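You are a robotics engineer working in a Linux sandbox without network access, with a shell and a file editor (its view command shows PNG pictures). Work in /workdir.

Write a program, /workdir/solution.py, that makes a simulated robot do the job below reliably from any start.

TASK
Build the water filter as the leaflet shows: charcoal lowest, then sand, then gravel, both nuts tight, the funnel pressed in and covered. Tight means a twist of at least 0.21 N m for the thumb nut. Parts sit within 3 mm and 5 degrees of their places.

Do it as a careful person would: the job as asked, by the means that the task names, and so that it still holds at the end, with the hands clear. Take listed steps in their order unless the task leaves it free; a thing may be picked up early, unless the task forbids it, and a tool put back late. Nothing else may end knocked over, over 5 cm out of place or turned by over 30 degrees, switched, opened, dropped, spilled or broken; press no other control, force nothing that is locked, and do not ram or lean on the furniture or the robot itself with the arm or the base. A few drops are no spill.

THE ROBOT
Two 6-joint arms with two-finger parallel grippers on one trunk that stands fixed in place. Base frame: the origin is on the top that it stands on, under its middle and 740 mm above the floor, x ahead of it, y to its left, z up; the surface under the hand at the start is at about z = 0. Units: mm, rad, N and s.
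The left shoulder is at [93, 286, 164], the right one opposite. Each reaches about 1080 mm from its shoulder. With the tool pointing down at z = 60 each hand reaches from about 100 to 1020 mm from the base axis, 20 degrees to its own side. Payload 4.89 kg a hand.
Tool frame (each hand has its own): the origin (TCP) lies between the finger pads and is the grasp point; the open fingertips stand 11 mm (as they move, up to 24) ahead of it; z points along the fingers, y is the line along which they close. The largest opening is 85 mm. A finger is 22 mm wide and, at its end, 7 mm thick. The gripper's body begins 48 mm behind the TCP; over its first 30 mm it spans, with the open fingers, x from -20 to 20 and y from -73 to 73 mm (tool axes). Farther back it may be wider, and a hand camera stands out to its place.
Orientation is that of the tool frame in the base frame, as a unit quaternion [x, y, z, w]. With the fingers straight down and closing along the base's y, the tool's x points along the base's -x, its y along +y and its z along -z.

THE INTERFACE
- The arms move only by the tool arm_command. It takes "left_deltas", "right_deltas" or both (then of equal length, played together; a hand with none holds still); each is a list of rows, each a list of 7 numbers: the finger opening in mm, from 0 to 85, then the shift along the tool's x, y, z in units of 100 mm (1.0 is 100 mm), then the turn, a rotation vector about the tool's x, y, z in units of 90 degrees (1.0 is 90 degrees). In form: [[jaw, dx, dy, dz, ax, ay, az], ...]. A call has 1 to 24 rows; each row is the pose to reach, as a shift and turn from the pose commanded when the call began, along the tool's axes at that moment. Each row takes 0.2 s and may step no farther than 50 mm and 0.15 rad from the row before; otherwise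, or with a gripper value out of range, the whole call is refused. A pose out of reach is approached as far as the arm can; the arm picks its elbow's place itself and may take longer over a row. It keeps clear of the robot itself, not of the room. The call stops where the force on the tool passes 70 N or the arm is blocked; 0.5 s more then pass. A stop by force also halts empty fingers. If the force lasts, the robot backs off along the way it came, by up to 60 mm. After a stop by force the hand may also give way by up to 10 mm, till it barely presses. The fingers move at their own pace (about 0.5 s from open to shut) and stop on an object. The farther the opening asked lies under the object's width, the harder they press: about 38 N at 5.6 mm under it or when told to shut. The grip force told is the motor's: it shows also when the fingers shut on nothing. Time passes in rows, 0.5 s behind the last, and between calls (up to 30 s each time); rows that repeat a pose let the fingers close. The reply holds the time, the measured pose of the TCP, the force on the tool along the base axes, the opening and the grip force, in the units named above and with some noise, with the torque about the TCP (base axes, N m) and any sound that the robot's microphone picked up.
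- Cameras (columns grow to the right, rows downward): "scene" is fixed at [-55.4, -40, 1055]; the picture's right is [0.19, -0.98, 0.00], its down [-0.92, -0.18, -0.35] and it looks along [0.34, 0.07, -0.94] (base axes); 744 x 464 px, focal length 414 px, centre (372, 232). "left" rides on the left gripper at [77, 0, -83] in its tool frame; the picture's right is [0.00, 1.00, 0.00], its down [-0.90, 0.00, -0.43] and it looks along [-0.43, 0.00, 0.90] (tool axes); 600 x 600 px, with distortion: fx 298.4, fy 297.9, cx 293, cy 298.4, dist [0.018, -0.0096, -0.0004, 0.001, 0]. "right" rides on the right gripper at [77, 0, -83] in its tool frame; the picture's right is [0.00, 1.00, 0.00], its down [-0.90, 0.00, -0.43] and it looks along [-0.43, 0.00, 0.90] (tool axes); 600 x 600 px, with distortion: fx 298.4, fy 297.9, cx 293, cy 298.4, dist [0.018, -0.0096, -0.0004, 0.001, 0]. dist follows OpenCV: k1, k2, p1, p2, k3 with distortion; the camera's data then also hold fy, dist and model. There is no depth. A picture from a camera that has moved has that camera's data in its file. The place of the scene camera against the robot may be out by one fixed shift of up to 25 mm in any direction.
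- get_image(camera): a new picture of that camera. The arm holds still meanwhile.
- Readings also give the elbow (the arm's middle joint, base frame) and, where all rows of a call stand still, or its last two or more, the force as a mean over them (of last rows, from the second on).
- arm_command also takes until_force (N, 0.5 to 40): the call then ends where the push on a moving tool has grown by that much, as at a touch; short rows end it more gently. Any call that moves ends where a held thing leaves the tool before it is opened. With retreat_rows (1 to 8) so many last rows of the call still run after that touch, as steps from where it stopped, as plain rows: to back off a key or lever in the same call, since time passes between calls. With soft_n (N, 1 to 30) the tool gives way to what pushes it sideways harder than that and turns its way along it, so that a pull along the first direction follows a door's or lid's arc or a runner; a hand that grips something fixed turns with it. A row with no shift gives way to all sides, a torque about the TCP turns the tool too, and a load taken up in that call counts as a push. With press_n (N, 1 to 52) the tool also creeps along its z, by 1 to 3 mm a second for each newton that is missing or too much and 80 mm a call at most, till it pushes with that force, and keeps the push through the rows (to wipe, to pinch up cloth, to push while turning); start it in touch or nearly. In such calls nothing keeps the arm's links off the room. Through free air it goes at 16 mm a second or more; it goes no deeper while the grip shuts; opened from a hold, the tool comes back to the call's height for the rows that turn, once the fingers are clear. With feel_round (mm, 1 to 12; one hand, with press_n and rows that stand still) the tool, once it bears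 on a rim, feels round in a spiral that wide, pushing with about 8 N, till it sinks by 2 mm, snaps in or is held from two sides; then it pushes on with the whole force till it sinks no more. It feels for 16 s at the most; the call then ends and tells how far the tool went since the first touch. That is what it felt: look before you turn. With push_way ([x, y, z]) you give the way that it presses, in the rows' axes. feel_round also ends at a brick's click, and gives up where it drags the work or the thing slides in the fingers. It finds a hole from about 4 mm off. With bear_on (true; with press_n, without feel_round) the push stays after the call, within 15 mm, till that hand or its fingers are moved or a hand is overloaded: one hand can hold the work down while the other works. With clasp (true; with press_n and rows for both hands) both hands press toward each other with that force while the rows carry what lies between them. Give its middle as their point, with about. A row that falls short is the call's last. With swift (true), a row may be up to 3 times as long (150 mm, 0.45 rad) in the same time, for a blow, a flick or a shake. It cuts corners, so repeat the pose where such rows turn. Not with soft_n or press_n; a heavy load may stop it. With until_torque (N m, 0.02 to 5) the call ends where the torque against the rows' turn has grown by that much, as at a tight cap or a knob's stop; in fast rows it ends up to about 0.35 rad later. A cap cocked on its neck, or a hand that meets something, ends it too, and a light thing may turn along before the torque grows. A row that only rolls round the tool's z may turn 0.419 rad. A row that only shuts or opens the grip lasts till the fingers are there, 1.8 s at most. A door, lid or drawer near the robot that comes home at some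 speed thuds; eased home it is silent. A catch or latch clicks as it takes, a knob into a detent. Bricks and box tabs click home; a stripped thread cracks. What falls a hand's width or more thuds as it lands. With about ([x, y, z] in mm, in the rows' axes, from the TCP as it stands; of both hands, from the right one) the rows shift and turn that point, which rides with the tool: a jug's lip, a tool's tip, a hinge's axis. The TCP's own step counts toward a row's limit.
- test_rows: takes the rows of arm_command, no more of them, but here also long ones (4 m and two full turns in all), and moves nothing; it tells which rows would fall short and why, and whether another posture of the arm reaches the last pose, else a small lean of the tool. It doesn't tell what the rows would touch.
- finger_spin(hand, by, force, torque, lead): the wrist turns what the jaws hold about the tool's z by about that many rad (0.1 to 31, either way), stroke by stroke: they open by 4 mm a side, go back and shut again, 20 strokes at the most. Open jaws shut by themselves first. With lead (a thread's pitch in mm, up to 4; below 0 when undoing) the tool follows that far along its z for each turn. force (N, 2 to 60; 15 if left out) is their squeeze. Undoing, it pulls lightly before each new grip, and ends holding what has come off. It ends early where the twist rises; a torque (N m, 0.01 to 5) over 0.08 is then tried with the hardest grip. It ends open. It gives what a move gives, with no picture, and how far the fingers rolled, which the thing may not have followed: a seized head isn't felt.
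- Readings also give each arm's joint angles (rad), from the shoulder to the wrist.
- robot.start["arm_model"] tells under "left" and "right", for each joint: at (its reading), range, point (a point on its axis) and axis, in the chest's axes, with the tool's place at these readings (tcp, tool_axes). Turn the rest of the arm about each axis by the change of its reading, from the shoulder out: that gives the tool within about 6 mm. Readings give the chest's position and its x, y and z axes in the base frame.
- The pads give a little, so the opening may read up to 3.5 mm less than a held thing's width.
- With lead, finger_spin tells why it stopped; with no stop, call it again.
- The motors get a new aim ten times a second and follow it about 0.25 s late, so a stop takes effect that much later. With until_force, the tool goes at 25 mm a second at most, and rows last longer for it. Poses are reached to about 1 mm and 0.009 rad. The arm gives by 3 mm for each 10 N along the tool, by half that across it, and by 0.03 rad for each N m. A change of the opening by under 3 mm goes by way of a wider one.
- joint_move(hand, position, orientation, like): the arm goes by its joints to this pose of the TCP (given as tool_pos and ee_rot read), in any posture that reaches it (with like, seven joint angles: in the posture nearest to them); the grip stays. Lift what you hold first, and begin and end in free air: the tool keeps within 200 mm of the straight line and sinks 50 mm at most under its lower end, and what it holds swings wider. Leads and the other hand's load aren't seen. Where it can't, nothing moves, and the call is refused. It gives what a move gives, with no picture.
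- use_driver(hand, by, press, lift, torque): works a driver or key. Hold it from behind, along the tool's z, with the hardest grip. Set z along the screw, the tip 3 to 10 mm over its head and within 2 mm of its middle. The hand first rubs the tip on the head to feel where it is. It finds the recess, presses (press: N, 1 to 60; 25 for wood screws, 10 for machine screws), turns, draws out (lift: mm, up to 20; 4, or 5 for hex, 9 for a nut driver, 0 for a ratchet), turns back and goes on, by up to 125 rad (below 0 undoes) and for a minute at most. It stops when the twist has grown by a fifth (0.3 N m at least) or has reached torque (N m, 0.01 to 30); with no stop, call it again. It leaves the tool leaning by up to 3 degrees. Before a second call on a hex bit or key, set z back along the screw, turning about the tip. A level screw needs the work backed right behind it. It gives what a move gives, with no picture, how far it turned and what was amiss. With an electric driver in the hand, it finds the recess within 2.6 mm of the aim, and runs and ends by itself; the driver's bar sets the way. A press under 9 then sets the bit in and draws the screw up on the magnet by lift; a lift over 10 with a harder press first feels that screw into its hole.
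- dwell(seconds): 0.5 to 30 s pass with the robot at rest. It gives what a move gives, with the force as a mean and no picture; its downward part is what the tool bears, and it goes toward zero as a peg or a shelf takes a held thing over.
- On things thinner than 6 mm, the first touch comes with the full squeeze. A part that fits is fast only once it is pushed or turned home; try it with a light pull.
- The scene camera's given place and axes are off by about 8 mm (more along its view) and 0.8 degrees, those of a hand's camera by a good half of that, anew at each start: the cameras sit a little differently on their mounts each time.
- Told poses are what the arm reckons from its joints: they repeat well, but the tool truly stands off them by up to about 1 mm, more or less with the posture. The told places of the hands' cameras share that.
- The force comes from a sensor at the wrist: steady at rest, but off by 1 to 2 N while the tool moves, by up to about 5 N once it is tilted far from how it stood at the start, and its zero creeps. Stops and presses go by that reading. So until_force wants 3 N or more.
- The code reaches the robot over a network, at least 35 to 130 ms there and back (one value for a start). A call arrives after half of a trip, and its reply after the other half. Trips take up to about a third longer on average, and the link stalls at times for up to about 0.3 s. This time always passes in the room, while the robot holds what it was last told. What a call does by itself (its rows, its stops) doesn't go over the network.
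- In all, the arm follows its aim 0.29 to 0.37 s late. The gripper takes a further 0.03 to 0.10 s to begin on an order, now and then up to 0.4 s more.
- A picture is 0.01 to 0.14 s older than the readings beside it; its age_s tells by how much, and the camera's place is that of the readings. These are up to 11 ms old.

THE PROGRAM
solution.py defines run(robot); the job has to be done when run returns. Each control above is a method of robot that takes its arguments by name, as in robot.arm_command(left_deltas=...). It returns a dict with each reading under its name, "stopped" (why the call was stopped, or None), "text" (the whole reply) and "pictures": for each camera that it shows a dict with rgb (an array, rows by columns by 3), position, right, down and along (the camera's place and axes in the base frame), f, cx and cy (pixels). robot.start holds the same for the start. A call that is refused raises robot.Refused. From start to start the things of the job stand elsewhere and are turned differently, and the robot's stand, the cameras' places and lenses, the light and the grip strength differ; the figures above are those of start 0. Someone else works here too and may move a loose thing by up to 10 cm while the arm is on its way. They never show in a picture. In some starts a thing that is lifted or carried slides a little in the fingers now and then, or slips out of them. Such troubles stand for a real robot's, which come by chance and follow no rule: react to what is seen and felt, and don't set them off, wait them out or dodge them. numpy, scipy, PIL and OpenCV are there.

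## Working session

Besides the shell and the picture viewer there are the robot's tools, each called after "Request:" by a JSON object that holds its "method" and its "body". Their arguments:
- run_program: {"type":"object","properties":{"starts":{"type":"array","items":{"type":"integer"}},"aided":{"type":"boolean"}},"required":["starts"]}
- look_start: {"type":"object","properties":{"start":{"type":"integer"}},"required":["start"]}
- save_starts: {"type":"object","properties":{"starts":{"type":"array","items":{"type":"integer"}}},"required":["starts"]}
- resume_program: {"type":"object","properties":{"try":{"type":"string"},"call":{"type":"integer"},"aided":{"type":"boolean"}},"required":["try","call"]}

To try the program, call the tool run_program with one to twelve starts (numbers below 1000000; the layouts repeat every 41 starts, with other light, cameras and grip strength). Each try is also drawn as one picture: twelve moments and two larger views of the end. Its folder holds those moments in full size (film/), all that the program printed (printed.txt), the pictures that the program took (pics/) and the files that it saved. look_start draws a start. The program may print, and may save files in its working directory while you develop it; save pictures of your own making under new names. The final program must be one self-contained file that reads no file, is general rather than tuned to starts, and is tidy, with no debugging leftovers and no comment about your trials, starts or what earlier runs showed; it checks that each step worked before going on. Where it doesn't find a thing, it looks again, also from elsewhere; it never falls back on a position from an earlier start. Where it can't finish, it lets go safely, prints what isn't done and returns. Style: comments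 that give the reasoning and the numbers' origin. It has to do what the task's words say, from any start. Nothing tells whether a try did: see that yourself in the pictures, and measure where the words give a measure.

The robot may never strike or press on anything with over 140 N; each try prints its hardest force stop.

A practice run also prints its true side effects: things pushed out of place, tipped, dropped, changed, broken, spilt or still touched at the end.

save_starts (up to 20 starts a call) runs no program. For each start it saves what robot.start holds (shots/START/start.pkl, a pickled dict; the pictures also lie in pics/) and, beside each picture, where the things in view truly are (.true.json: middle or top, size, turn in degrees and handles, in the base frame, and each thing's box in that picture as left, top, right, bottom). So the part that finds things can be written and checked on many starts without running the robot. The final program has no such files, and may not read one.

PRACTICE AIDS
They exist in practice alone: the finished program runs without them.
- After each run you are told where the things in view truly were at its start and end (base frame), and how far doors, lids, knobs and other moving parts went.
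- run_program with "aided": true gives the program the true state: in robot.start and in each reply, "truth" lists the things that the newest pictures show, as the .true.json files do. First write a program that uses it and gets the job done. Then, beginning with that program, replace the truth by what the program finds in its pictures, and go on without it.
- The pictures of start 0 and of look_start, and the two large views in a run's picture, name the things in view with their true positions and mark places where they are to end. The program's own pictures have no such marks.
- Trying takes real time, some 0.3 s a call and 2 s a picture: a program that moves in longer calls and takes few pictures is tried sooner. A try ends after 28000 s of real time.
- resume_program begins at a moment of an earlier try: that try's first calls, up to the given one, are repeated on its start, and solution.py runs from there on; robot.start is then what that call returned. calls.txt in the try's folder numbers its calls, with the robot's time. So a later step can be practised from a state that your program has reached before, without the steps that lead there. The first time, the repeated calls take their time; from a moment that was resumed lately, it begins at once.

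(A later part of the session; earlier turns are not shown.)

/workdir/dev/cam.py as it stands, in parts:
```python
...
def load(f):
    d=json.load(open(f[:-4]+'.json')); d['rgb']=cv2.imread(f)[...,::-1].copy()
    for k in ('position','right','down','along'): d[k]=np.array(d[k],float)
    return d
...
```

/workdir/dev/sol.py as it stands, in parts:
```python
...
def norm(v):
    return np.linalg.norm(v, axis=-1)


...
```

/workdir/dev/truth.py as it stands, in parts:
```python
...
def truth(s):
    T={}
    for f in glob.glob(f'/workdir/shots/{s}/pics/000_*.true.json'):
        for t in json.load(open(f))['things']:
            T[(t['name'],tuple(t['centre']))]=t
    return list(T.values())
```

```bash
cd /workdir; cat dev/base.py; cat dev/exp3.py; cat dev/exp4.py; cat dev/t7.py; cat dev/data.py
```

```text
import math, pickle, json
import numpy as np
from scipy.spatial.transform import Rotation as Rot

def down(yaw, pitch=0.0):
    """tool pointing down, x axis at yaw+180; pitch leans the fingers toward the yaw direction"""
    R = np.array([[-1.,0,0],[0,1,0],[0,0,-1]])
    return Rot.from_euler('z',yaw).as_matrix() @ Rot.from_euler('y',-pitch).as_matrix() @ R

def extra(r): return [l for l in r['text'].split('\n') if not l.startswith(('left_','right_','chest','time','left joints','right joints','stops so'))]
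class Arm:
    def __init__(s, W, hand):
        s.W=W; s.hand=hand; s.jaw=85.0; s.sync()
    def sync(s):
        s.p=s.pos(); s.R=s.rot()
    def pos(s): return np.array(s.W.last[s.hand+'_tool_pos'],float)
    def rot(s): return Rot.from_quat(s.W.last[s.hand+'_ee_rot']).as_matrix()
    def force(s): return np.array(s.W.last[s.hand+'_wrist_force'],float)
    def width(s): return s.W.last[s.hand+'_width']
    def rows(s,poses):
        return [[float(j),*(s.R.T@(p-s.p)/100).tolist(),*(Rot.from_matrix(s.R.T@R).as_rotvec()/(math.pi/2)).tolist()] for p,R,j in poses]
    def send(s,poses,**kw):
        r=s.W.robot.arm_command(**{s.hand+'_deltas':s.rows(poses)},**kw)
        s.W.last=r; s.jaw=poses[-1][2]
        if r['stopped'] or kw.get('press_n'): s.sync()
        else:
            s.p,s.R=poses[-1][0].copy(),poses[-1][1].copy()
            e=np.linalg.norm(s.pos()-s.p); a=Rot.from_matrix(s.R.T@s.rot()).magnitude()
            if e>8 or a>0.06 or 'out of reach' in r['text']:
                print('SHORT',s.hand,s.p.round(),s.pos(),round(a,3),extra(r)); s.sync()
        return r
    def go(s,p=None,R=None,jaw=None,step=45,turn=0.14,hold=0,**kw):
        p=s.p if p is None else np.array(p,float); R=s.R if R is None else R; jaw=s.jaw if jaw is None else jaw
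        rv=Rot.from_matrix(s.R.T@R).as_rotvec()
        n=max(1,math.ceil(np.linalg.norm(p-s.p)/step),math.ceil(np.linalg.norm(rv)/turn))
        poses=[(s.p+(p-s.p)*k/n,s.R@Rot.from_rotvec(rv*k/n).as_matrix(),jaw) for k in range(1,n+1)]+[(p,R,jaw)]*hold
        while poses:
            m=min(len(poses),24)
            for i in range(m):
                if np.linalg.norm(Rot.from_matrix(s.R.T@poses[i][1]).as_rotvec())>2.8: m=i;break
            r=s.send(poses[:m],**kw); poses=poses[m:]
            if r['stopped']: print('STOP',r['stopped'][:90]); break
        return r
    def look(s):
        r=s.W.robot.get_image(camera=s.hand); s.W.last=r
        return r['pictures'][s.hand]

class World:
    def __init__(s,robot):
        s.robot=robot; s.last=robot.start
        s.L=Arm(s,'left'); s.R=Arm(s,'right')
def run(robot):
    W=World(robot); log=[]
    def shot(A,tag):
        rd={k:v for k,v in W.last.items() if k.startswith(A.hand)}
        p=A.look(); log.append(dict(tag=tag,hand=A.hand,cam={k:v for k,v in p.items() if k!='rgb'},truth=W.last['truth'],before=rd,after={k:v for k,v in W.last.items() if k.startswith(A.hand)},text=W.last['text']))
        W.last=dict(keep,**{})
    def go(A,*a,**k):
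        nonlocal keep
        keep=A.go(*a,**k)
    keep=W.last
    T={}
    for A in (W.L,W.R): go(A,[*A.p[:2],400])
    for A,s in ((W.L,1),(W.R,-1)): go(A,[450,s*470,420])
    for A,s in ((W.L,1),(W.R,-1)):
        for x,y,z,yaw,pitch in ((500,400,340,0,-0.25),(480,130,340,-40,-0.25),(400,120,340,80,-0.25),(230,60,340,100,-0.1),(260,200,340,-80,-0.25)):
            go(A,[x,s*y,z],down(s*math.radians(yaw),pitch),hold=2); shot(A,'survey')
            for t in log[-1]['truth']: T[t['name']]=t
        C=np.array(T['filter stand']['centre']); ya=math.radians(T['filter stand']['yaw'])
        y0=(ya+math.pi/2+s*0.7+math.pi/2)%math.pi-math.pi/2-s*0.7
        for dy in (0,s*math.pi if s*y0<-1.2 else -s*math.pi):
            go(A,[C[0],C[1],340],down(y0+dy/2)); go(A,[C[0],C[1],340],down(y0+dy))
            go(A,[C[0],C[1],275],hold=2); shot(A,'stand')
        go(A,[C[0],C[1],340],down(y0+dy/2)); go(A,[C[0],C[1],340],down(y0))
        for n in (('spout plate','top plate','funnel') if s>0 else ('steel cup','thumb nut','funnel lid')):
            if n not in T: continue
            c=np.array(T[n]['centre'])
            if np.hypot(c[0]-60,c[1]-420*s)<250 or np.hypot(*(c-C)[:2])<170 or c[0]>480 or c[0]<150: continue
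            go(A,[c[0],c[1],340],down(0)); go(A,[c[0],c[1],135],hold=2); shot(A,n); go(A,[c[0],c[1],340])
        go(A,[450,s*470,420],down(0))
    pickle.dump(log,open('log.pkl','wb'))
def run(robot):
    import time
    W=World(robot); L=W.L; R=W.R; log=[]; rng=np.random.default_rng(0)
    for A in (L,R): A.go([*A.p[:2],400])
    def park(phi,r=300,z=450):
        for a in np.linspace(park.phi,phi,max(2,int(abs(phi-park.phi)/20)+1))[1:]:
            a=math.radians(a); u=np.array([math.cos(a),-math.sin(a),0]); n=np.array([math.sin(a),math.cos(a),0])
            R.go(np.array([60,-420,z])+r*u+134*n,down(-a))
        park.phi=phi; print(phi,W.last['right_joint angles'],W.last['right_elbow'])
    park.phi=0; park(40,380)
    L.go([330,150,400],hold=3)
    def test(p,yaw,pitch,tag,jaw=70):
        Rm=down(yaw,pitch); mid=down(yaw/2)
        poses=[(L.p,mid,jaw),(np.array([330,150,400.]),down(yaw),jaw),(p+[0,0,200]-60*Rm[:,2],Rm,jaw),(p,Rm,jaw)]
        try: t=robot.test_rows(left_deltas=L.rows(poses))['text']
        except robot.Refused as e: t='REF '+str(e)
        log.append((tag,p,Rm,t,W.last['right_joint angles']))
    for i in range(330):
        r=rng.uniform(120,270); a=math.radians(rng.uniform(-110,0))
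        test(np.array([60+r*math.cos(a),420+r*math.sin(a),rng.uniform(20,50)]),math.radians(rng.uniform(-178,110)),rng.choice([0,0,rng.uniform(-0.7,0.7)]),'own')
    for i in range(200):
        test(np.array([rng.uniform(20,170),rng.uniform(-140,140),rng.choice([rng.uniform(20,50),rng.uniform(50,350)])]),math.radians(rng.uniform(-178,100)),rng.choice([0,0,rng.uniform(-0.6,0.6)]),'post')
    L.go([330,0,400],hold=3)
    for phi in (40,150):
        park(phi,300,500)
        for i in range(130):
            r=rng.uniform(100,230); a=math.radians(rng.uniform(-10,110))
            test(np.array([60+r*math.cos(a),-420+r*math.sin(a),rng.uniform(20,50)]),math.radians(rng.uniform(-178,100)),rng.choice([0,0,rng.uniform(-0.6,0.6)]),'other%d'%phi)
    robot.get_image(camera='scene')
    # settling
    L.go([330,200,300])
    for i in range(5): print(W.last['time_s'],L.pos()); W.last=robot.dwell(seconds=0.5)
    L.go([300,0,400],down(-1.5,0.9)); L.look()
    for i in range(5): W.last=robot.dwell(seconds=0.5); print(W.last['time_s'],L.pos())
    pickle.dump(log,open('log.pkl','wb'))
from tools import *
np.set_printoptions(precision=2,suppress=True,linewidth=200)
d=pickle.load(open('shots/0/start.pkl','rb')); L=lenses(0)
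K={h:Linkage(d['arm_model'][h],d['chest position'],s) for h,s in(('left',1),('right',-1))}
G=grid((20,-60),(620,580),30)+UP*15
G=G[(np.hypot(G[:,0]-60,G[:,1]-420)>110)&(np.hypot(G[:,0],G[:,1])>70)&~((G[:,0]>500)&(G[:,1]<200))]
leaf=Thing(LEAFLET,shift(500,0,0)@turn(0,0,-math.pi/2))
cands=[];k=K['left'];lens=L['left']
for x,y,yaw,lean in itertools.product(range(150,560,70),range(-50,660,70),range(-150,151,30),(-0.25,)):
    T=downward(x,y,330,yaw*DEG,lean); q=k.joints(T)
    if q is None or abs(q[5])>2.7: continue
    C=k.capsules(q); hand=apply(T,gripper(85).skin[::4]); P,r=beads(C[5:]); PA,rA=beads(C[2:])
    if min(capsule_distance(hand,C[:4]).min(),(capsule_distance(P,C[:3])-r).min())<70 or min(capsule_distance(hand,MAST).min(),(capsule_distance(PA,MAST)-rA).min())<40 or hand[:,0].max()>630: continue
    cam=T@lens.mount; e=cam[:3,3]; p=apply(inverse(cam),G); px=lens.pixels(p)
    cl=cv2.erode(lens.clear(85).astype(np.uint8),np.ones((41,41),np.uint8),borderValue=0,borderType=cv2.BORDER_CONSTANT) if not cands else cl
    ok=cl[np.clip(px[:,1],0,599).astype(int),np.clip(px[:,0],0,599).astype(int)]>0
    ok&=(e[2]-15)/norm(e-G)>0.72
    for t in np.linspace(0.05,0.8,10): ok&=(capsule_distance(G+(e-G)*t,np.vstack([C[:5],MAST]))>10)
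    ok&=~leaf.shape.hides(apply(inverse(leaf.pose),G),apply(inverse(leaf.pose),e))
    cands.append(((x,y,yaw),ok,q,e))
print(len(cands))
OK=np.array([c[1] for c in cands]); mid=(np.abs(G[:,1])<150)&(G[:,0]<450)
def value(I):
    n=OK[I].sum(0); ya=np.radians([cands[i][0][2] for i in I]); w=OK[I][:,mid].mean(1)
    spread=1-abs((w*np.exp(1j*ya)).sum())/w.sum()
    return -np.mean(np.exp(-0.9*(n*np.where(G[:,1]<60,1.6,1))))+0.02*spread+0.006*w.sum()
rng=np.random.default_rng(0); best=None
for rep in range(4):
    I=list(rng.choice(len(cands),6))
    for it in range(3):
        for j in range(6): I[j]=max(range(len(cands)),key=lambda c:value(I[:j]+[c]+I[j+1:]))
    print(round(value(I),4),[(cands[i][0],round(cands[i][2][5],1),round(OK[i][mid].mean(),1)) for i in I],np.bincount(OK[I].sum(0)))
    if best is None or value(I)>value(best): best=list(I)
n=OK[best].sum(0)
for x in range(620,0,-30): print(x,''.join(str(n[(G[:,0]==x)&(G[:,1]==y)][0]) if ((G[:,0]==x)&(G[:,1]==y)).any() else ' ' for y in range(570,-61,-30)))
import pickle,glob,cv2,numpy as np
def dataset(d):
    log=pickle.load(open(d+'/log.pkl','rb'))
    f=sorted(x for x in glob.glob(d+'/pics/*.png') if '/000_' not in x)
    assert len(f)==len(log),(len(f),len(log))
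    T=[]
    for e,x in zip(log,f):
        e['cam']['rgb']=cv2.imread(x)[...,::-1].copy(); e['file']=x
        for t in e['truth']:
            if not any(u['name']==t['name'] and np.linalg.norm(np.array(u['centre'])-t['centre'])<15 for u in T): T.append(t)
    return log,T
```

View /workdir/start0/pics/000_scene.png

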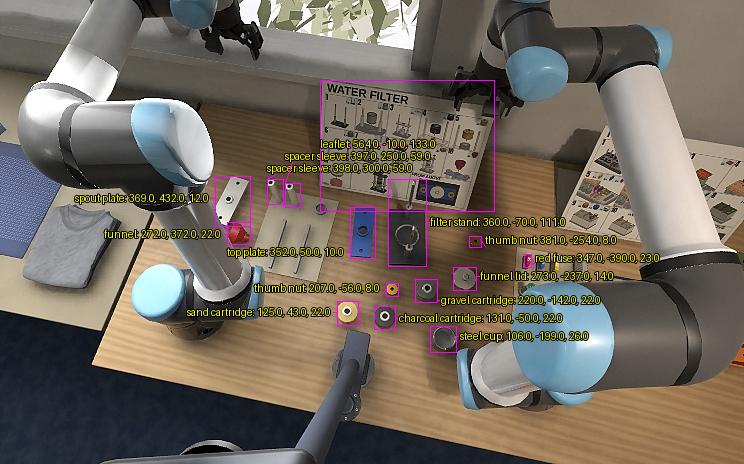

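```bash
cd /workdir; cat dev/exp2.py; cat dev/truth.py; cat runs/009_start35/printed.txt | head -70
```

```text
def wrap(a,per=2*math.pi): return (a+per/2)%per-per/2
class X:
    def __init__(s,robot):
        s.robot=robot; s.W=World(robot); s.R=s.W.R; s.L=s.W.L; s.T={}
        s.tr(robot.get_image(camera='scene'))
    def tr(s,r):
        T={}
        for t in r['truth']: T.setdefault(t['name'],[]).append(t)
        s.T.update(T)
    def rep(s,A,msg=''):
        r=s.W.last; print(msg,A.pos(),'F',A.force(),'T',r[A.hand+'_torque'],'w',A.width(),r[A.hand+'_grasp_force'],[l[:200] for l in extra(r) if 'changed by as much' not in l])
    def tell(s,*names):
        for n in names:
            for t in s.W.last['truth']:
                if t['name']==n: print('   truth',n,t['centre'],t['yaw'],t['tilt'],t['foot_top_z'])
    def pick(s,A,name,z,open_,yaw,w,k=0,off=0):
        c=np.array(s.T[name][k]['centre'])
        A.go([*A.p[:2],380]); A.go([c[0],c[1],380],down(yaw),open_); A.go([c[0],c[1],z+90],hold=1); A.look()
        t=min([u for u in s.W.last['truth'] if u['name']==name],key=lambda u:np.linalg.norm(u['centre']-c)); print(name,c,t['centre']); c=np.array(t['centre'])
        c=c+A.R[:,0]*off
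        A.go([c[0],c[1],z+90]); A.go([c[0],c[1],z],step=20,hold=1)
        A.go(jaw=max(w-14,0)); s.rep(A,'gripped')
        A.go([c[0],c[1],z+30],step=15); A.go([c[0],c[1],380])
    def lower(s,A,xy,yaw,z1,z2,f=6,off=0):
        xy=np.array(xy[:2])+down(yaw)[:2,0]*off
        A.go([*xy,380],down(yaw)); A.go([*xy,z1],step=30,hold=2); A.look()
        A.go([*xy,z2],step=4,until_force=f); s.rep(A,'touch')
    def press(s,A,f,**kw):
        A.go(hold=5,press_n=f,**kw); s.rep(A,'press %d'%f); A.p=A.p+A.R[:,2]*0.4*f; A.go(A.p-A.R[:,2]*0.4*f,hold=2); s.rep(A,'unloaded')
    def leave(s,A,jaw,*names):
        A.go(jaw=jaw); A.go([*A.p[:2],A.p[2]+30],step=15); A.go([*A.p[:2],380]); A.look(); s.tell(*names)

def run(robot):
    x=X(robot); R=x.R; L=x.L
    C=np.array([334.3,-36,0]); ya=math.radians(-64); e=np.array([math.cos(ya),math.sin(ya),0])
    for k,sg in enumerate((1,-1)):
        x.pick(L,'spacer sleeve',108,40,0,20,k=k); x.lower(L,C+sg*55*e,ya,335,300); x.lower(L,C+sg*55*e,ya,330,180) if L.p[2]>301 else L.go([*L.p[:2],185],until_force=6); x.rep(L); x.leave(L,34,'spacer sleeve','filter stand')
    x.pick(L,'top plate',23,75,0,54)
    x.lower(L,C,ya,255,205); x.press(L,10); x.leave(L,64,'top plate','filter stand'); L.go([450,420,400])
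    for k,(c,sg) in enumerate((([468,-145,8],1),([275,-203,8],-1))):
        x.T['thumb nut']=[{'centre':c}]
        x.pick(R,'thumb nut',29,50,0,30); x.lower(R,C+sg*55*e,0,262,235,f=4)
        for i in range(3):
            r=robot.finger_spin(hand='right',by=12 if i==0 else 31,force=15,torque=0.3,lead=1.25 if k==0 else 2); x.W.last=r; R.sync(); x.rep(R,'spin'); print(r['time_s'],[k for k in r if not k.startswith(('left','right'))], r['right_joint angles'],r['right_width']); R.jaw=r['right_width']
            R.look(); x.tell('thumb nut','filter stand')
            if i and 'twist' in r['text'] and 'tight' in r['text']: break
        x.leave(R,50,'thumb nut','filter stand')
    R.go([430,-330,400])
    x.pick(L,'funnel',54,80,0,58); x.lower(L,C,ya,290,240); L.look(); x.tell('funnel')
    for f in (10,20,30,45):
        x.press(L,f); L.look(); x.tell('funnel')
    x.leave(L,70,'funnel','filter stand'); L.go([450,420,400])
    x.pick(R,'funnel lid',39,40,0,16); x.lower(R,C,0,320,260); x.press(R,10); x.leave(R,40,'funnel lid','funnel','filter stand'); R.go([430,-330,400])
import json,glob
def truth(s):
    T={}
    for f in glob.glob(f'/workdir/shots/{s}/pics/000_*.true.json'):
        for t in json.load(open(f))['things']:
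            T[(t['name'],tuple(t['centre']))]=t
    return list(T.values())
spacer sleeve [445. 315.  59.] [445.0, 315.0, 59.0]
gripped [445.3 315.3 108.2] F [-0.3 -0.6  0.9] T [0.03, -0.02, 0.01] w 20.1 28.1 []
touch [357.9 -85.2 299.5] F [-0.4 -0.6 -0.4] T [0.08, -0.04, -0.01] w 20.1 28.0 []
STOP stopped in row 3 (left hand): the force on the tool changed by as much as was asked; the c
 [358.2 -85.8 191.3] F [ 0.  -1.5  1.7] T [0.09, -0.02, 0.0] w 20.1 27.8 []
   truth spacer sleeve [358.0, -86.0, 142.0] -154.0 0 [88.0, 197.0]
   truth spacer sleeve [445.0, 265.0, 59.0] -90.0 0 [5.0, 114.0]
   truth filter stand [334.0, -36.0, 111.0] -64.0 0 [0.0, 223.0]
spacer sleeve [445. 265.  59.] [445.0, 265.0, 59.0]
gripped [445.8 265.6 108.2] F [-0.4 -0.9  0.5] T [0.07, -0.03, 0.0] w 20.1 28.1 []
touch [310.4  13.9 299.4] F [-0.1 -0.2 -0.3] T [0.02, 0.01, 0.0] w 20.1 28.2 []
STOP stopped in row 3 (left hand): the force on the tool changed by as much as was asked; the c
 [310.4  13.6 191.4] F [-0.3 -0.8  0.8] T [0.14, -0.07, 0.0] w 20.1 28.0 []
   truth spacer sleeve [358.0, -86.0, 142.0] -154.0 0 [88.0, 197.0]
   truth spacer sleeve [310.0, 14.0, 142.0] -154.0 0 [88.0, 197.0]
   truth filter stand [334.0, -36.0, 111.0] -64.0 0 [0.0, 223.0]
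top plate [364. 367.  10.] [364.0, 367.0, 10.0]
gripped [364.  368.1  25.1] F [-2.3 -1.   4.5] T [-0.01, -0.2, -0.09] w 53.9 27.6 []
STOP stopped in row 5 (left hand): the held thing left the tool; the commanded pose is now the 
STOP stopped in row 12 (left hand): the force on the tool changed by as much as was asked; the 
touch [336.5 -34.9 218.5] F [-0.7  0.   1. ] T [0.06, -0.05, -0.01] w 40.0 0.0 []
press 10 [336.5 -35.3 218. ] F [-1.   0.9 11.4] T [-0.07, 0.02, -0.01] w 40.9 2.1 []
unloaded [336.6 -35.  218.4] F [-0.7 -0.4  2.8] T [0.04, -0.06, -0.02] w 40.0 0.3 []
   truth top plate [357.0, 229.0, 27.0] 157.0 0 [17.0, 36.0]
   truth filter stand [334.0, -36.0, 111.0] -64.0 0 [0.0, 223.0]
thumb nut [ 468 -145    8] [468.0, -145.0, 8.0]
gripped [ 468.7 -146.1   28.5] F [ 1.4 -0.2  1.3] T [0.0, 0.17, -0.01] w 30.1 27.8 []
STOP stopped in row 7 (right hand): the force on the tool changed by as much as was asked; the 
touch [359.  -86.3 240.3] F [ 0.2 -0.4  1.3] T [-0.02, 0.1, 0.01] w 30.1 27.7 []
spin [358.7 -86.3 238.2] F [ 1.2 -0.5  0.7] T [0.08, 0.17, -0.02] w 45.0 0.0 ['fingers rolled: 12.008', 'strokes: 6']
307.1 ['stopped', 'text', 'time_s', 'chest position', 'chest axes', 'fingers rolled', 'strokes', 'truth', 'pictures'] [0.543, -0.112, 0.0, 1.955, 1.834, 1.58, -0.024] 45.0
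   truth thumb nut [358.0, -87.0, 217.0] -121.0 0 [210.0, 225.0]
   truth thumb nut [275.0, -203.0, 8.0] 88.0 0 [0.0, 15.0]
   truth filter stand [334.0, -36.0, 111.0] -64.0 0 [0.0, 223.0]
spin [358.6 -86.9 234.2] F [0.7 0.4 1.1] T [-0.04, 0.1, 0.0] w 45.0 0.1 ['fingers rolled: 18.326', 'strokes: 7']
373.2 ['stopped', 'text', 'time_s', 'chest position', 'chest axes', 'fingers rolled', 'strokes', 'truth', 'pictures'] [0.536, -0.11, 0.0, 1.962, 1.838, 1.569, 2.574] 45.0
   truth thumb nut [358.0, -87.0, 213.0] -92.0 0 [206.0, 221.0]
   truth thumb nut [275.0, -203.0, 8.0] 88.0 0 [0.0, 15.0]
   truth filter stand [334.0, -36.0, 111.0] -65.0 0 [0.0, 223.0]
spin [358.3 -87.2 232.4] F [0.3 0.  0.6] T [0.01, 0.03, -0.02] w 45.3 0.1 ['fingers rolled: 7.313', 'strokes: 5', 'stopped: the twist at the wrist rose to the torque asked for']
420.1 ['stopped', 'text', 'time_s', 'chest position', 'chest axes', 'fingers rolled', 'strokes', 'truth', 'pictures'] [0.539, -0.108, 0.0, 1.967, 1.845, 1.576, -0.258] 45.3
   truth thumb nut [358.0, -87.0, 212.0] -150.0 0 [204.0, 219.0]
   truth thumb nut [275.0, -203.0, 8.0] 88.0 0 [0.0, 15.0]
   truth filter stand [334.0, -37.0, 111.0] -65.0 0 [0.0, 223.0]
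   truth thumb nut [358.0, -87.0, 212.0] -150.0 0 [204.0, 219.0]
   truth thumb nut [275.0, -203.0, 8.0] 88.0 0 [0.0, 15.0]
   truth filter stand [334.0, -37.0, 111.0] -65.0 0 [0.0, 223.0]
thumb nut [ 275 -203    8] [275.0, -203.0, 8.0]
gripped [ 274.8 -203.1   29.5] F [1.1 0.2 0.1] T [-0.01, 0.11, -0.02] w 30.1 27.7 []
STOP stopped in row 5 (right hand): the force on the tool changed by as much as was asked; the 
touch [310.   13.4 250.6] F [0.8 0.  0. ] T [0.05, 0.17, -0.02] w 29.1 27.6 []
spin [308.8  14.6 251.3] F [ 1.2 -0.1  0.5] T [-0.01, 0.11, -0.01] w 0.0 21.7 ['fingers rolled: 1.92', 'strokes: 2', 'stopped: the grip shut on nothing']
460.1 ['stopped', 'text', 'time_s', 'chest position', 'chest axes', 'fingers rolled', 'strokes', 'truth', 'pictures'] [0.78, 0.003, 0.0, 1.813, 1.822, 1.571, -0.436] 0.0
   truth thumb nut [358.0, -87.0, 212.0] -150.0 0 [204.0, 219.0]
   truth thumb nut [310.0, 14.0, 219.0] -36.0 0 [212.0, 227.0]
   truth filter stand [334.0, -37.0, 111.0] -64.0 0 [0.0, 223.0]
spin [308.8  14.7 251.3] F [0.8 0.2 0.4] T [-0.03, 0.14, -0.02] w 0.0 21.6 ['fingers rolled: 0.0', 'strokes: 0', 'stopped: the jaws are shut, and hold nothing']
462.4 ['stopped', 'text', 'time_s', 'chest position', 'chest axes', 'fingers rolled', 'strokes', 'truth', 'pictures'] [0.78, 0.003, 0.0, 1.813, 1.822, 1.571, -0.436] 0.0
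   truth thumb nut [358.0, -87.0, 212.0] -150.0 0 [204.0, 219.0]
   truth thumb nut [310.0, 14.0, 219.0] -36.0 0 [212.0, 227.0]
   truth filter stand [334.0, -37.0, 111.0] -64.0 0 [0.0, 223.0]
spin [308.8  14.7 251.3] F [0.8 0.1 0.2] T [-0.01, 0.13, -0.02] w 0.0 22.2 ['fingers rolled: 0.0', 'strokes: 0', 'stopped: the jaws are shut, and hold nothing']
464.6 ['stopped', 'text', 'time_s', 'chest position', 'chest axes', 'fingers rolled', 'strokes', 'truth', 'pictures'] [0.78, 0.003, 0.0, 1.813, 1.822, 1.571, -0.436] 0.0
   truth thumb nut [358.0, -87.0, 212.0] -150.0 0 [204.0, 219.0]
   truth thumb nut [310.0, 14.0, 219.0] -36.0 0 [212.0, 227.0]
   truth filter stand [334.0, -37.0, 111.0] -64.0 0 [0.0, 223.0]
   truth thumb nut [358.0, -87.0, 212.0] -150.0 0 [204.0, 219.0]
   truth thumb nut [310.0, 14.0, 219.0] -37.0 0 [212.0, 227.0]
   truth filter stand [334.0, -37.0, 111.0] -64.0 0 [0.0, 223.0]
funnel [582. 272.  26.] [582.0, 272.0, 26.0]
```

```bash
cd /workdir; cat dev/t6.py; python3 - <<'E'
import pickle
d=pickle.load(open('shots/0/start.pkl','rb'))
print(d.keys()); print(d['arm_model']['left'])
import json,glob
print(json.load(open(glob.glob('shots/0/pics/*scene*.true.json')[0])))
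E
```

```text
from tools import *
np.set_printoptions(precision=3,suppress=True,linewidth=200)
d=pickle.load(open('shots/31/start.pkl','rb'))
K={h:Linkage(d['arm_model'][h],d['chest position'],s) for h,s in(('left',1),('right',-1))}
T=pose([400.5,-10.5,329.7],Rotation.from_quat([0,0.901,-0.002,0.434]).as_matrix()); q=K['right'].joints(T); print(q,[0.906,-0.04,2.056,2.67,2.236,0.674]); print(K['right'].tool(q)-T)
for h in K:
    T=pose(d[h+'_tool_pos'],Rotation.from_quat(d[h+'_ee_rot']).as_matrix()); q=K[h].joints(T); print(q,d[h+'_joint angles'],np.abs(K[h].tool(q)-T).max())
# check against logged readings
for s in (0,7):
  for e in pickle.load(open(f'runs/010_start{s}/log.pkl','rb')):
    h=e['hand']; b=e['before']; T=pose(b[h+'_tool_pos'],Rotation.from_quat(b[h+'_ee_rot']).as_matrix()); q=K[h].joints(T)
    if q is None or np.abs(q-np.delete(b[h+'_joint angles'],2)).max()>0.02: print('diff',h,q,b[h+'_joint angles'])
log=pickle.load(open('runs/011_start31/log.pkl','rb'))
from collections import defaultdict
G=defaultdict(list)
for tag,p,R,t,qr in log:
    T=pose(p,R); q=K['left'].joints(T)
    why='ok' if 'every row' in t else 'body' if "robot's body" in t else 'other' if 'other arm' in t else 'self' if 'itself' in t else 'pose'
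    if q is None: G[tag,why,'noik'].append(0); continue
    C=K['left'].capsules(q); hand=apply(T,gripper(70).skin); P,r=beads(C[5:]); 
    qr=np.delete(qr,2); O=K['right'].capsules(qr); PA,rA=beads(C[2:])
    own=min(capsule_distance(hand,C[:4]).min(),(capsule_distance(P,C[:3])-r).min())
    mast=min(capsule_distance(hand,MAST).min(),(capsule_distance(PA,MAST)-rA).min())
    oth=min(capsule_distance(hand,O).min(),(capsule_distance(PA,O)-rA).min())
    G[tag,why,'ik'].append((own,mast,oth))
for k in sorted(G):
    if k[2]=='noik': print(k,len(G[k])); continue
    A=np.array(G[k]); m=A.min(1); o=np.argsort(m)
    print(k,len(A),'pct',np.percentile(m,[0,5,25,50,75,95,100]).round(), 'extreme',(A[o[:3]] if k[1]=='ok' else A[o[-3:]]).round().tolist())
dict_keys(['stopped', 'text', 'time_s', 'left_tool_pos', 'left_ee_rot', 'left_wrist_force', 'left_torque', 'left_width', 'left_grasp_force', 'left_joint angles', 'left_elbow', 'right_tool_pos', 'right_ee_rot', 'right_wrist_force', 'right_torque', 'right_width', 'right_grasp_force', 'right_joint angles', 'right_elbow', 'chest position', 'chest axes', 'pictures', 'arm_model'])
{'at': [-0.24155, 0.26704, 0.0, 1.50308, 1.76976, 1.5708, -0.24208], 'range': [[-2.96706, 2.96706], [-1.65806, 1.95477], [0.0, 0.0], [0.03491, 2.86234], [-1.15192, 4.76475], [-2.96706, 2.96706], [-3.05433, 3.05433]], 'point': [[60.0, 420.0, 0.0], [93.0, 286.0, 0.0], [93.0, 286.0, 0.0], [170.5, 440.0, 410.0], [543.6, 532.0, 332.4], [574.0, 408.6, 332.4], [671.1, 432.6, 232.4]], 'axis': [[0.0, 0.0, -1.0], [-0.2393, 0.971, 0.0], [0.0, 0.0, 0.0], [-0.2393, 0.971, 0.0], [0.2393, -0.971, 0.0], [0.971, 0.2393, -0.0003], [0.0002, 0.0001, 1.0]], 'slides': [False, False, False, False, False, False, False], 'tcp': [671.0, 432.6, 90.3], 'tool_axes': [[-1.0, 0.0005, 0.0002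], [0.0005, 1.0, -0.0001], [-0.0002, -0.0001, -1.0]]}
{'time_s': 0.0, 'things': [{'name': 'filter stand', 'centre': [360.0, -70.0, 111.0], 'size': [160.0, 100.0, 223.0], 'yaw': 9.0, 'tilt': 0, 'foot_top_z': [0.0, 223.0], 'box': [388, 179, 426, 266]}, {'name': 'steel cup', 'centre': [106.0, -199.0, 26.0], 'size': [54.0, 54.0, 52.0], 'yaw': 48.0, 'tilt': 0, 'foot_top_z': [0.0, 52.0], 'box': [430, 326, 456, 352]}, {'name': 'spacer sleeve', 'centre': [398.0, 300.0, 59.0], 'size': [20.0, 20.0, 108.0], 'yaw': -91.0, 'tilt': 0, 'foot_top_z': [5.0, 114.0], 'box': [267, 179, 283, 204]}, {'name': 'spacer sleeve', 'centre': [397.0, 250.0, 59.0], 'size': [20.0, 20.0, 108.0], 'yaw': -91.0, 'tilt': 0, 'foot_top_z': [5.0, 114.0], 'box': [285, 183, 300, 207]}, {'name': 'spout plate', 'centre': [369.0, 432.0, 12.0], 'size': [144.0, 54.0, 24.0], 'yaw': -7.0, 'tilt': 0, 'foot_top_z': [0.0, 24.0], 'box': [215, 176, 250, 226]}, {'name': 'top plate', 'centre': [352.0, 50.0, 10.0], 'size': [144.0, 54.0, 19.0], 'yaw': -174.0, 'tilt': 0, 'foot_top_z': [0.0, 19.0], 'box': [350, 207, 375, 258]}, {'name': 'charcoal cartridge', 'centre': [131.0, -50.0, 22.0], 'size': [52.0, 52.0, 43.0], 'yaw': 39.0, 'tilt': 0, 'foot_top_z': [0.0, 43.0], 'box': [374, 306, 395, 329]}, {'name': 'sand cartridge', 'centre': [125.0, 43.0, 22.0], 'size': [52.0, 52.0, 43.0], 'yaw': -179.0, 'tilt': 0, 'foot_top_z': [0.0, 43.0], 'box': [337, 301, 358, 325]}, {'name': 'gravel cartridge', 'centre': [220.0, -142.0, 22.0], 'size': [52.0, 52.0, 43.0], 'yaw': -23.0, 'tilt': 0, 'foot_top_z': [0.0, 43.0], 'box': [415, 279, 437, 302]}, {'name': 'funnel lid', 'centre': [273.0, -237.0, 14.0], 'size': [59.0, 59.0, 27.0], 'yaw': -163.0, 'tilt': 0, 'foot_top_z': [0.0, 27.0], 'box': [453, 267, 476, 290]}, {'name': 'thumb nut', 'centre': [207.0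, -56.0, 8.0], 'size': [30.0, 30.0, 15.0], 'yaw': -70.0, 'tilt': 0, 'foot_top_z': [0.0, 15.0], 'box': [386, 283, 398, 296]}, {'name': 'thumb nut', 'centre': [381.0, -254.0, 8.0], 'size': [30.0, 30.0, 15.0], 'yaw': -178.0, 'tilt': 0, 'foot_top_z': [0.0, 15.0], 'box': [469, 236, 481, 247]}, {'name': 'funnel', 'centre': [272.0, 372.0, 22.0], 'size': [58.0, 58.0, 52.0], 'yaw': 64.0, 'tilt': 62, 'foot_top_z': [-20.0, 65.0], 'box': [227, 222, 250, 244]}, {'name': 'leaflet', 'centre': [564.0, -10.0, 133.0], 'size': [420.0, 193.0, 265.0], 'yaw': -90.0, 'tilt': 0, 'foot_top_z': [0.0, 265.0], 'box': [320, 80, 494, 211]}, {'name': 'red fuse', 'centre': [347.0, -390.0, 23.0], 'size': [9.0, 29.0, 33.0], 'yaw': -90.0, 'tilt': 0, 'foot_top_z': [6.0, 39.0], 'box': [524, 254, 531, 267]}]}
```

```bash
cd /workdir; python3 - <<'E'
import sys; sys.path.insert(0,'dev')
from truth import truth
import numpy as np, math
ours={'filter stand','steel cup','spacer sleeve','spout plate','top plate','charcoal cartridge','sand cartridge','gravel cartridge','funnel lid','thumb nut','funnel','parts holder'}
def boxd(p,t):
    a=math.radians(t['yaw']); d=np.array(p[:2])-t['centre'][:2]; q=np.abs([d@[math.cos(a),math.sin(a)],d@[-math.sin(a),math.cos(a)]])-np.array(t['size'][:2])/2
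    return np.linalg.norm(np.maximum(q,0))
for s in range(40):
    T=truth(s); P=[t for t in T if t['name'] in ours and t['name'] not in('parts holder',)]
    F=[t for t in T if t['name'] not in ours and t['name']!='leaflet']
    L=[t for t in T if t['name']=='leaflet']
    best=min(((round(boxd(p['centre'],f)),p['name'][:8],f['name'][:12],f['foot_top_z'][1]) for p in P for f in F),default=None)
    lf=[(l['centre'][:2],l['yaw'],min(round(boxd(p['centre'],l)) for p in P)) for l in L]
    tl=[(t['name'][:5],t['tilt'],t['foot_top_z']) for t in P if t['tilt']]
    print(s,best,lf,tl)
E
grep -h -o "stopped in row.*" runs/*/calls.txt runs/*/printed.txt | sort | uniq -c | sort -rn | head; head -c 600 runs/009_start35/calls.txt; ls runs/009_start35
```

```text
0 (133, 'thumb nu', 'red fuse', 39.0) [([564.0, -10.0], -90.0, 86)] [('funne', 62, [-20.0, 65.0])]
1 (257, 'charcoal', 'red fuse', 39.0) [([615.0, 28.0], -91.0, 45)] [('top p', 6, [0.0, 27.0])]
2 None [([614.0, -10.0], -90.0, 72)] []
3 None [([556.0, 51.0], -87.0, 80)] [('spout', 7, [-9.0, 33.0]), ('top p', 6, [0.0, 24.0])]
4 (155, 'thumb nu', 'red fuse', 39.0) [([566.0, 20.0], -90.0, 86)] []
5 (94, 'thumb nu', 'red fuse', 39.0) [([611.0, 35.0], -88.0, 65)] [('spout', 2, [6.0, 34.0])]
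6 None [([549.0, -15.0], -91.0, 43)] []
7 (71, 'thumb nu', 'red fuse', 39.0) [([552.0, -70.0], -87.0, 84)] [('spout', 21, [-8.0, 33.0])]
8 (69, 'funnel l', 'red fuse', 39.0) [([614.0, -10.0], -90.0, 36)] []
9 (91, 'gravel c', 'battery cell', 70.0) [([588.0, -16.0], -88.0, 59)] [('top p', 7, [0.0, 37.0])]
10 (108, 'thumb nu', 'red fuse', 39.0) [([610.0, 60.0], -91.0, 106)] [('spout', 5, [0.0, 34.0])]
11 (108, 'sand car', 'red fuse', 39.0) [([610.0, 42.0], -92.0, 57)] [('top p', 12, [1.0, 50.0])]
12 (78, 'sand car', 'red fuse', 39.0) [([606.0, -146.0], -87.0, 94)] [('top p', 23, [0.0, 38.0])]
13 (101, 'thumb nu', 'red fuse', 39.0) [([612.0, 29.0], -89.0, 88)] [('spout', 22, [-8.0, 34.0]), ('top p', 9, [0.0, 42.0])]
14 (121, 'thumb nu', 'red fuse', 39.0) [] [('top p', 9, [0.0, 42.0])]
15 (110, 'sand car', 'red fuse', 39.0) [([614.0, -10.0], -90.0, 52)] [('top p', 9, [0.0, 40.0]), ('funne', 5, [3.0, 61.0])]
16 (120, 'funnel l', 'red fuse', 39.0) [([614.0, 90.0], -90.0, 72)] [('spout', 25, [-8.0, 42.0])]
17 None [([541.0, -39.0], -91.0, 41), ([564.0, -730.0], -90.0, 250)] [('spout', 12, [-9.0, 36.0]), ('top p', 5, [0.0, 24.0])]
18 (134, 'funnel l', 'red fuse', 39.0) [([614.0, -10.0], -90.0, 89)] [('spout', 12, [-7.0, 44.0]), ('funne', 61, [-26.0, 71.0])]
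19 (110, 'thumb nu', 'red fuse', 39.0) [([614.0, -10.0], -90.0, 71)] []
20 (102, 'steel cu', 'red fuse', 39.0) [([572.0, 9.0], -90.0, 54)] []
21 (177, 'funnel l', 'red fuse', 39.0) [([553.0, 92.0], -87.0, 73)] [('spout', 7, [-9.0, 34.0]), ('top p', 7, [0.0, 39.0])]
22 (170, 'funnel l', 'blue fuse', 39.0) [([549.0, -13.0], -92.0, 50), ([567.0, -728.0], -91.0, 235)] [('spout', 29, [-8.0, 43.0])]
23 None [([514.0, -110.0], -90.0, 48), ([514.0, -780.0], -90.0, 188)] [('spout', 4, [1.0, 34.0])]
24 (143, 'gravel c', 'red fuse', 39.0) [([615.0, 106.0], -91.0, 40)] [('spout', 10, [-5.0, 40.0]), ('top p', 3, [0.0, 26.0])]
25 (121, 'thumb nu', 'red fuse', 39.0) [([603.0, -27.0], -90.0, 54)] []
26 (102, 'thumb nu', 'red fuse', 39.0) [([623.0, -62.0], -90.0, 60)] [('spout', 15, [-9.0, 39.0])]
27 (153, 'thumb nu', 'red fuse', 39.0) [([608.0, 9.0], -90.0, 58)] []
28 (115, 'thumb nu', 'red fuse', 39.0) [([614.0, -110.0], -90.0, 76)] [('top p', 9, [0.0, 40.0])]
29 (163, 'thumb nu', 'red fuse', 39.0) [([611.0, 3.0], -91.0, 54)] [('top p', 20, [0.0, 37.0])]
30 (92, 'funnel l', 'red fuse', 39.0) [([601.0, -78.0], -89.0, 87)] [('top p', 12, [0.0, 38.0])]
31 (112, 'steel cu', 'red fuse', 39.0) [([617.0, -52.0], -89.0, 61)] [('top p', 17, [5.0, 46.0])]
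32 (96, 'thumb nu', 'red fuse', 39.0) [([608.0, 9.0], -89.0, 62)] []
33 (90, 'gravel c', 'red fuse', 39.0) [([615.0, -125.0], -89.0, 98)] [('spout', 12, [-8.0, 45.0]), ('top p', 9, [0.0, 41.0])]
34 (92, 'thumb nu', 'red fuse', 39.0) [([618.0, -60.0], -89.0, 66)] [('spout', 12, [-8.0, 45.0]), ('top p', 3, [0.0, 26.0])]
35 (133, 'gravel c', 'red fuse', 39.0) [([607.0, -2.0], -89.0, 45)] []
36 (86, 'charcoal', 'red fuse', 39.0) [([607.0, 95.0], -90.0, 68)] [('top p', 17, [5.0, 41.0])]
37 None [([606.0, -22.0], -91.0, 52)] [('top p', 11, [0.0, 47.0])]
38 (114, 'thumb nu', 'red fuse', 39.0) [([601.0, -110.0], -92.0, 66)] [('top p', 15, [5.0, 45.0])]
39 (129, 'charcoal', 'red fuse', 39.0) [] [('top p', 12, [0.0, 48.0])]
      3 stopped in row 7 (right hand): the force on the tool changed by as much as was asked; the 
      2 stopped in row 7 (right hand): the force on the tool changed by as much as was asked; the commanded pose now lies on the row's line, as far along as the tool got"]
      2 stopped in row 3 (left hand): the force on the tool changed by as much as was asked; the c
      1 stopped in row 9 (left hand): the arm was blocked (arm near the robot's body); the commanded pose is now the measured one
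      1 stopped in row 8 (right hand): the force on the tool changed by as much as was asked; the commanded pose now lies on the row's line, as far along as the tool got"]
      1 stopped in row 8 (right hand): the force on the tool changed by as much as was asked; the 
      1 stopped in row 5 (right hand): the force on the tool changed by as much as was asked; the 
      1 stopped in row 5 (left hand): the held thing left the tool; the commanded pose is now the 
      1 stopped in row 3 (right hand): the force on the tool changed by as much as was asked; the commanded pose now lies on the row's line, as far along as the tool got"]
      1 stopped in row 3 (right hand): the force on the tool changed by as much as was asked; the 
1 0.1 s get_image
2 1.6 s arm_command
3 2.5 s arm_command
4 5.2 s arm_command
5 7.3 s arm_command
6 7.3 s get_image
7 8.3 s arm_command
8 10.2 s arm_command
9 11.3 s arm_command
10 12.4 s arm_command
11 14.5 s arm_command
12 16.7 s arm_command
13 20.3 s arm_command
14 20.4 s get_image
15 21.5 s arm_command
16 23.4 s arm_command
17 25.0 s arm_command
18 26.1 s arm_command
19 28.0 s arm_command
20 28.0 s get_image
21 30.1 s arm_command
22 31.1 s arm_command
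23 33.7 s arm_command
24 35.8 s arm_command
25 35.9 s get_image
26 36.8 s arm_command
27 38.7 s arm_command
28 40.0 s arm_command
29 41.1 s calls.txt
film
film.png
pics
printed.txt
solution.py
```

```bash
cd /workdir; cat dev/cam.py | head -40; cat dev/sheet.py; python3 - <<'E'
import sys; sys.path.insert(0,'dev')
from truth import truth
from cam import *
import numpy as np, math, json, cv2
from sheet import sheet
ims=[]
for s in (1,3,5,9,10,11,12,13,14,15,16,17,18,21,22,24,28,29,30,31,33,36,37,39):
    im=cv2.imread(f'shots/{s}/pics/000_scene.png')
    T=json.load(open(f'shots/{s}/pics/000_scene.true.json'))['things']
    P=[t for t in T if t['name'] in('top plate','spout plate') and t['tilt']]
    if not P: continue
    t=max(P,key=lambda t:t['tilt']+(10 if t['name']=='top plate' else 0)); b=t['box']; c=((b[0]+b[2])//2,(b[1]+b[3])//2)
    cr=cv2.resize(cv2.getRectSubPix(im,(100,100),c),(260,260),interpolation=cv2.INTER_CUBIC)
    cv2.putText(cr,f"{s} {t['name'][:5]} {t['tilt']}",(3,14),0,0.5,(0,255,0),1); ims.append(cr)
while len(ims)%6: ims.append(ims[0]*0)
cv2.imwrite('view/tilted.png',np.vstack([np.hstack(ims[i:i+6]) for i in range(0,len(ims),6)]))
E
```

```text
import json, numpy as np, cv2
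def load(f):
    d=json.load(open(f[:-4]+'.json')); d['rgb']=cv2.imread(f)[...,::-1].copy()
    for k in ('position','right','down','along'): d[k]=np.array(d[k],float)
    return d
def proj(c,P):
    P=np.asarray(P,float)-c['position']
    x=P@c['right'];y=P@c['down'];z=P@c['along']; x=x/z;y=y/z
    if 'dist' in c:
        k1,k2,p1,p2,k3=c['dist']; r2=x*x+y*y; k=1+r2*(k1+r2*(k2+r2*k3))
        x,y=x*k+2*p1*x*y+p2*(r2+2*x*x), y*k+p1*(r2+2*y*y)+2*p2*x*y
    return np.stack([c['cx']+c['f']*x,c['cy']+c.get('fy',c['f'])*y],-1)
def rectify(c,o,u,v,w,h,s=1.0):
    U,V=np.meshgrid(np.arange(w),np.arange(h))
    P=np.array(o)+U[...,None]*np.array(u)*s+V[...,None]*np.array(v)*s
    q=proj(c,P).astype(np.float32)
    return cv2.remap(c['rgb'],q[...,0],q[...,1],cv2.INTER_CUBIC)
def aim(c,P,size,px=400):
    """virtual camera view centred on P, upright, size mm wide"""
    a=np.array(P,float)-c['position']; a/=np.linalg.norm(a)
    r=np.cross(a,[0,0,1.]); r/=np.linalg.norm(r); d=np.cross(a,r)
    s=size/px
    return rectify(c,np.array(P)-r*size/2-d*size/2,r,d,px,px,s)
def bright(im,q=99.5):
    return (255*np.clip(im/np.percentile(im,q),0,1)**0.8).astype(np.uint8)
import sys
from PIL import Image, ImageDraw
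def sheet(files,out,cols,scale=1.0,labels=None):
    ims=[Image.open(f).convert('RGB') if isinstance(f,str) else Image.fromarray(f) for f in files]
    w=max(i.width for i in ims);h=max(i.height for i in ims)
    w=int(w*scale);h=int(h*scale)
    rows=(len(ims)+cols-1)//cols
    S=Image.new('RGB',(w*cols,h*rows))
    for k,i in enumerate(ims):
        i=i.resize((int(i.width*scale),int(i.height*scale)),Image.LANCZOS)
        d=ImageDraw.Draw(i); d.text((3,3),str(labels[k] if labels else (files[k][-32:] if isinstance(files[k],str) else k)),fill=(255,255,0))
        S.paste(i,((k%cols)*w,(k//cols)*h))
    S.save(out)
if __name__=='__main__':
    sheet(sys.argv[4:],sys.argv[1],int(sys.argv[2]),float(sys.argv[3]))
```

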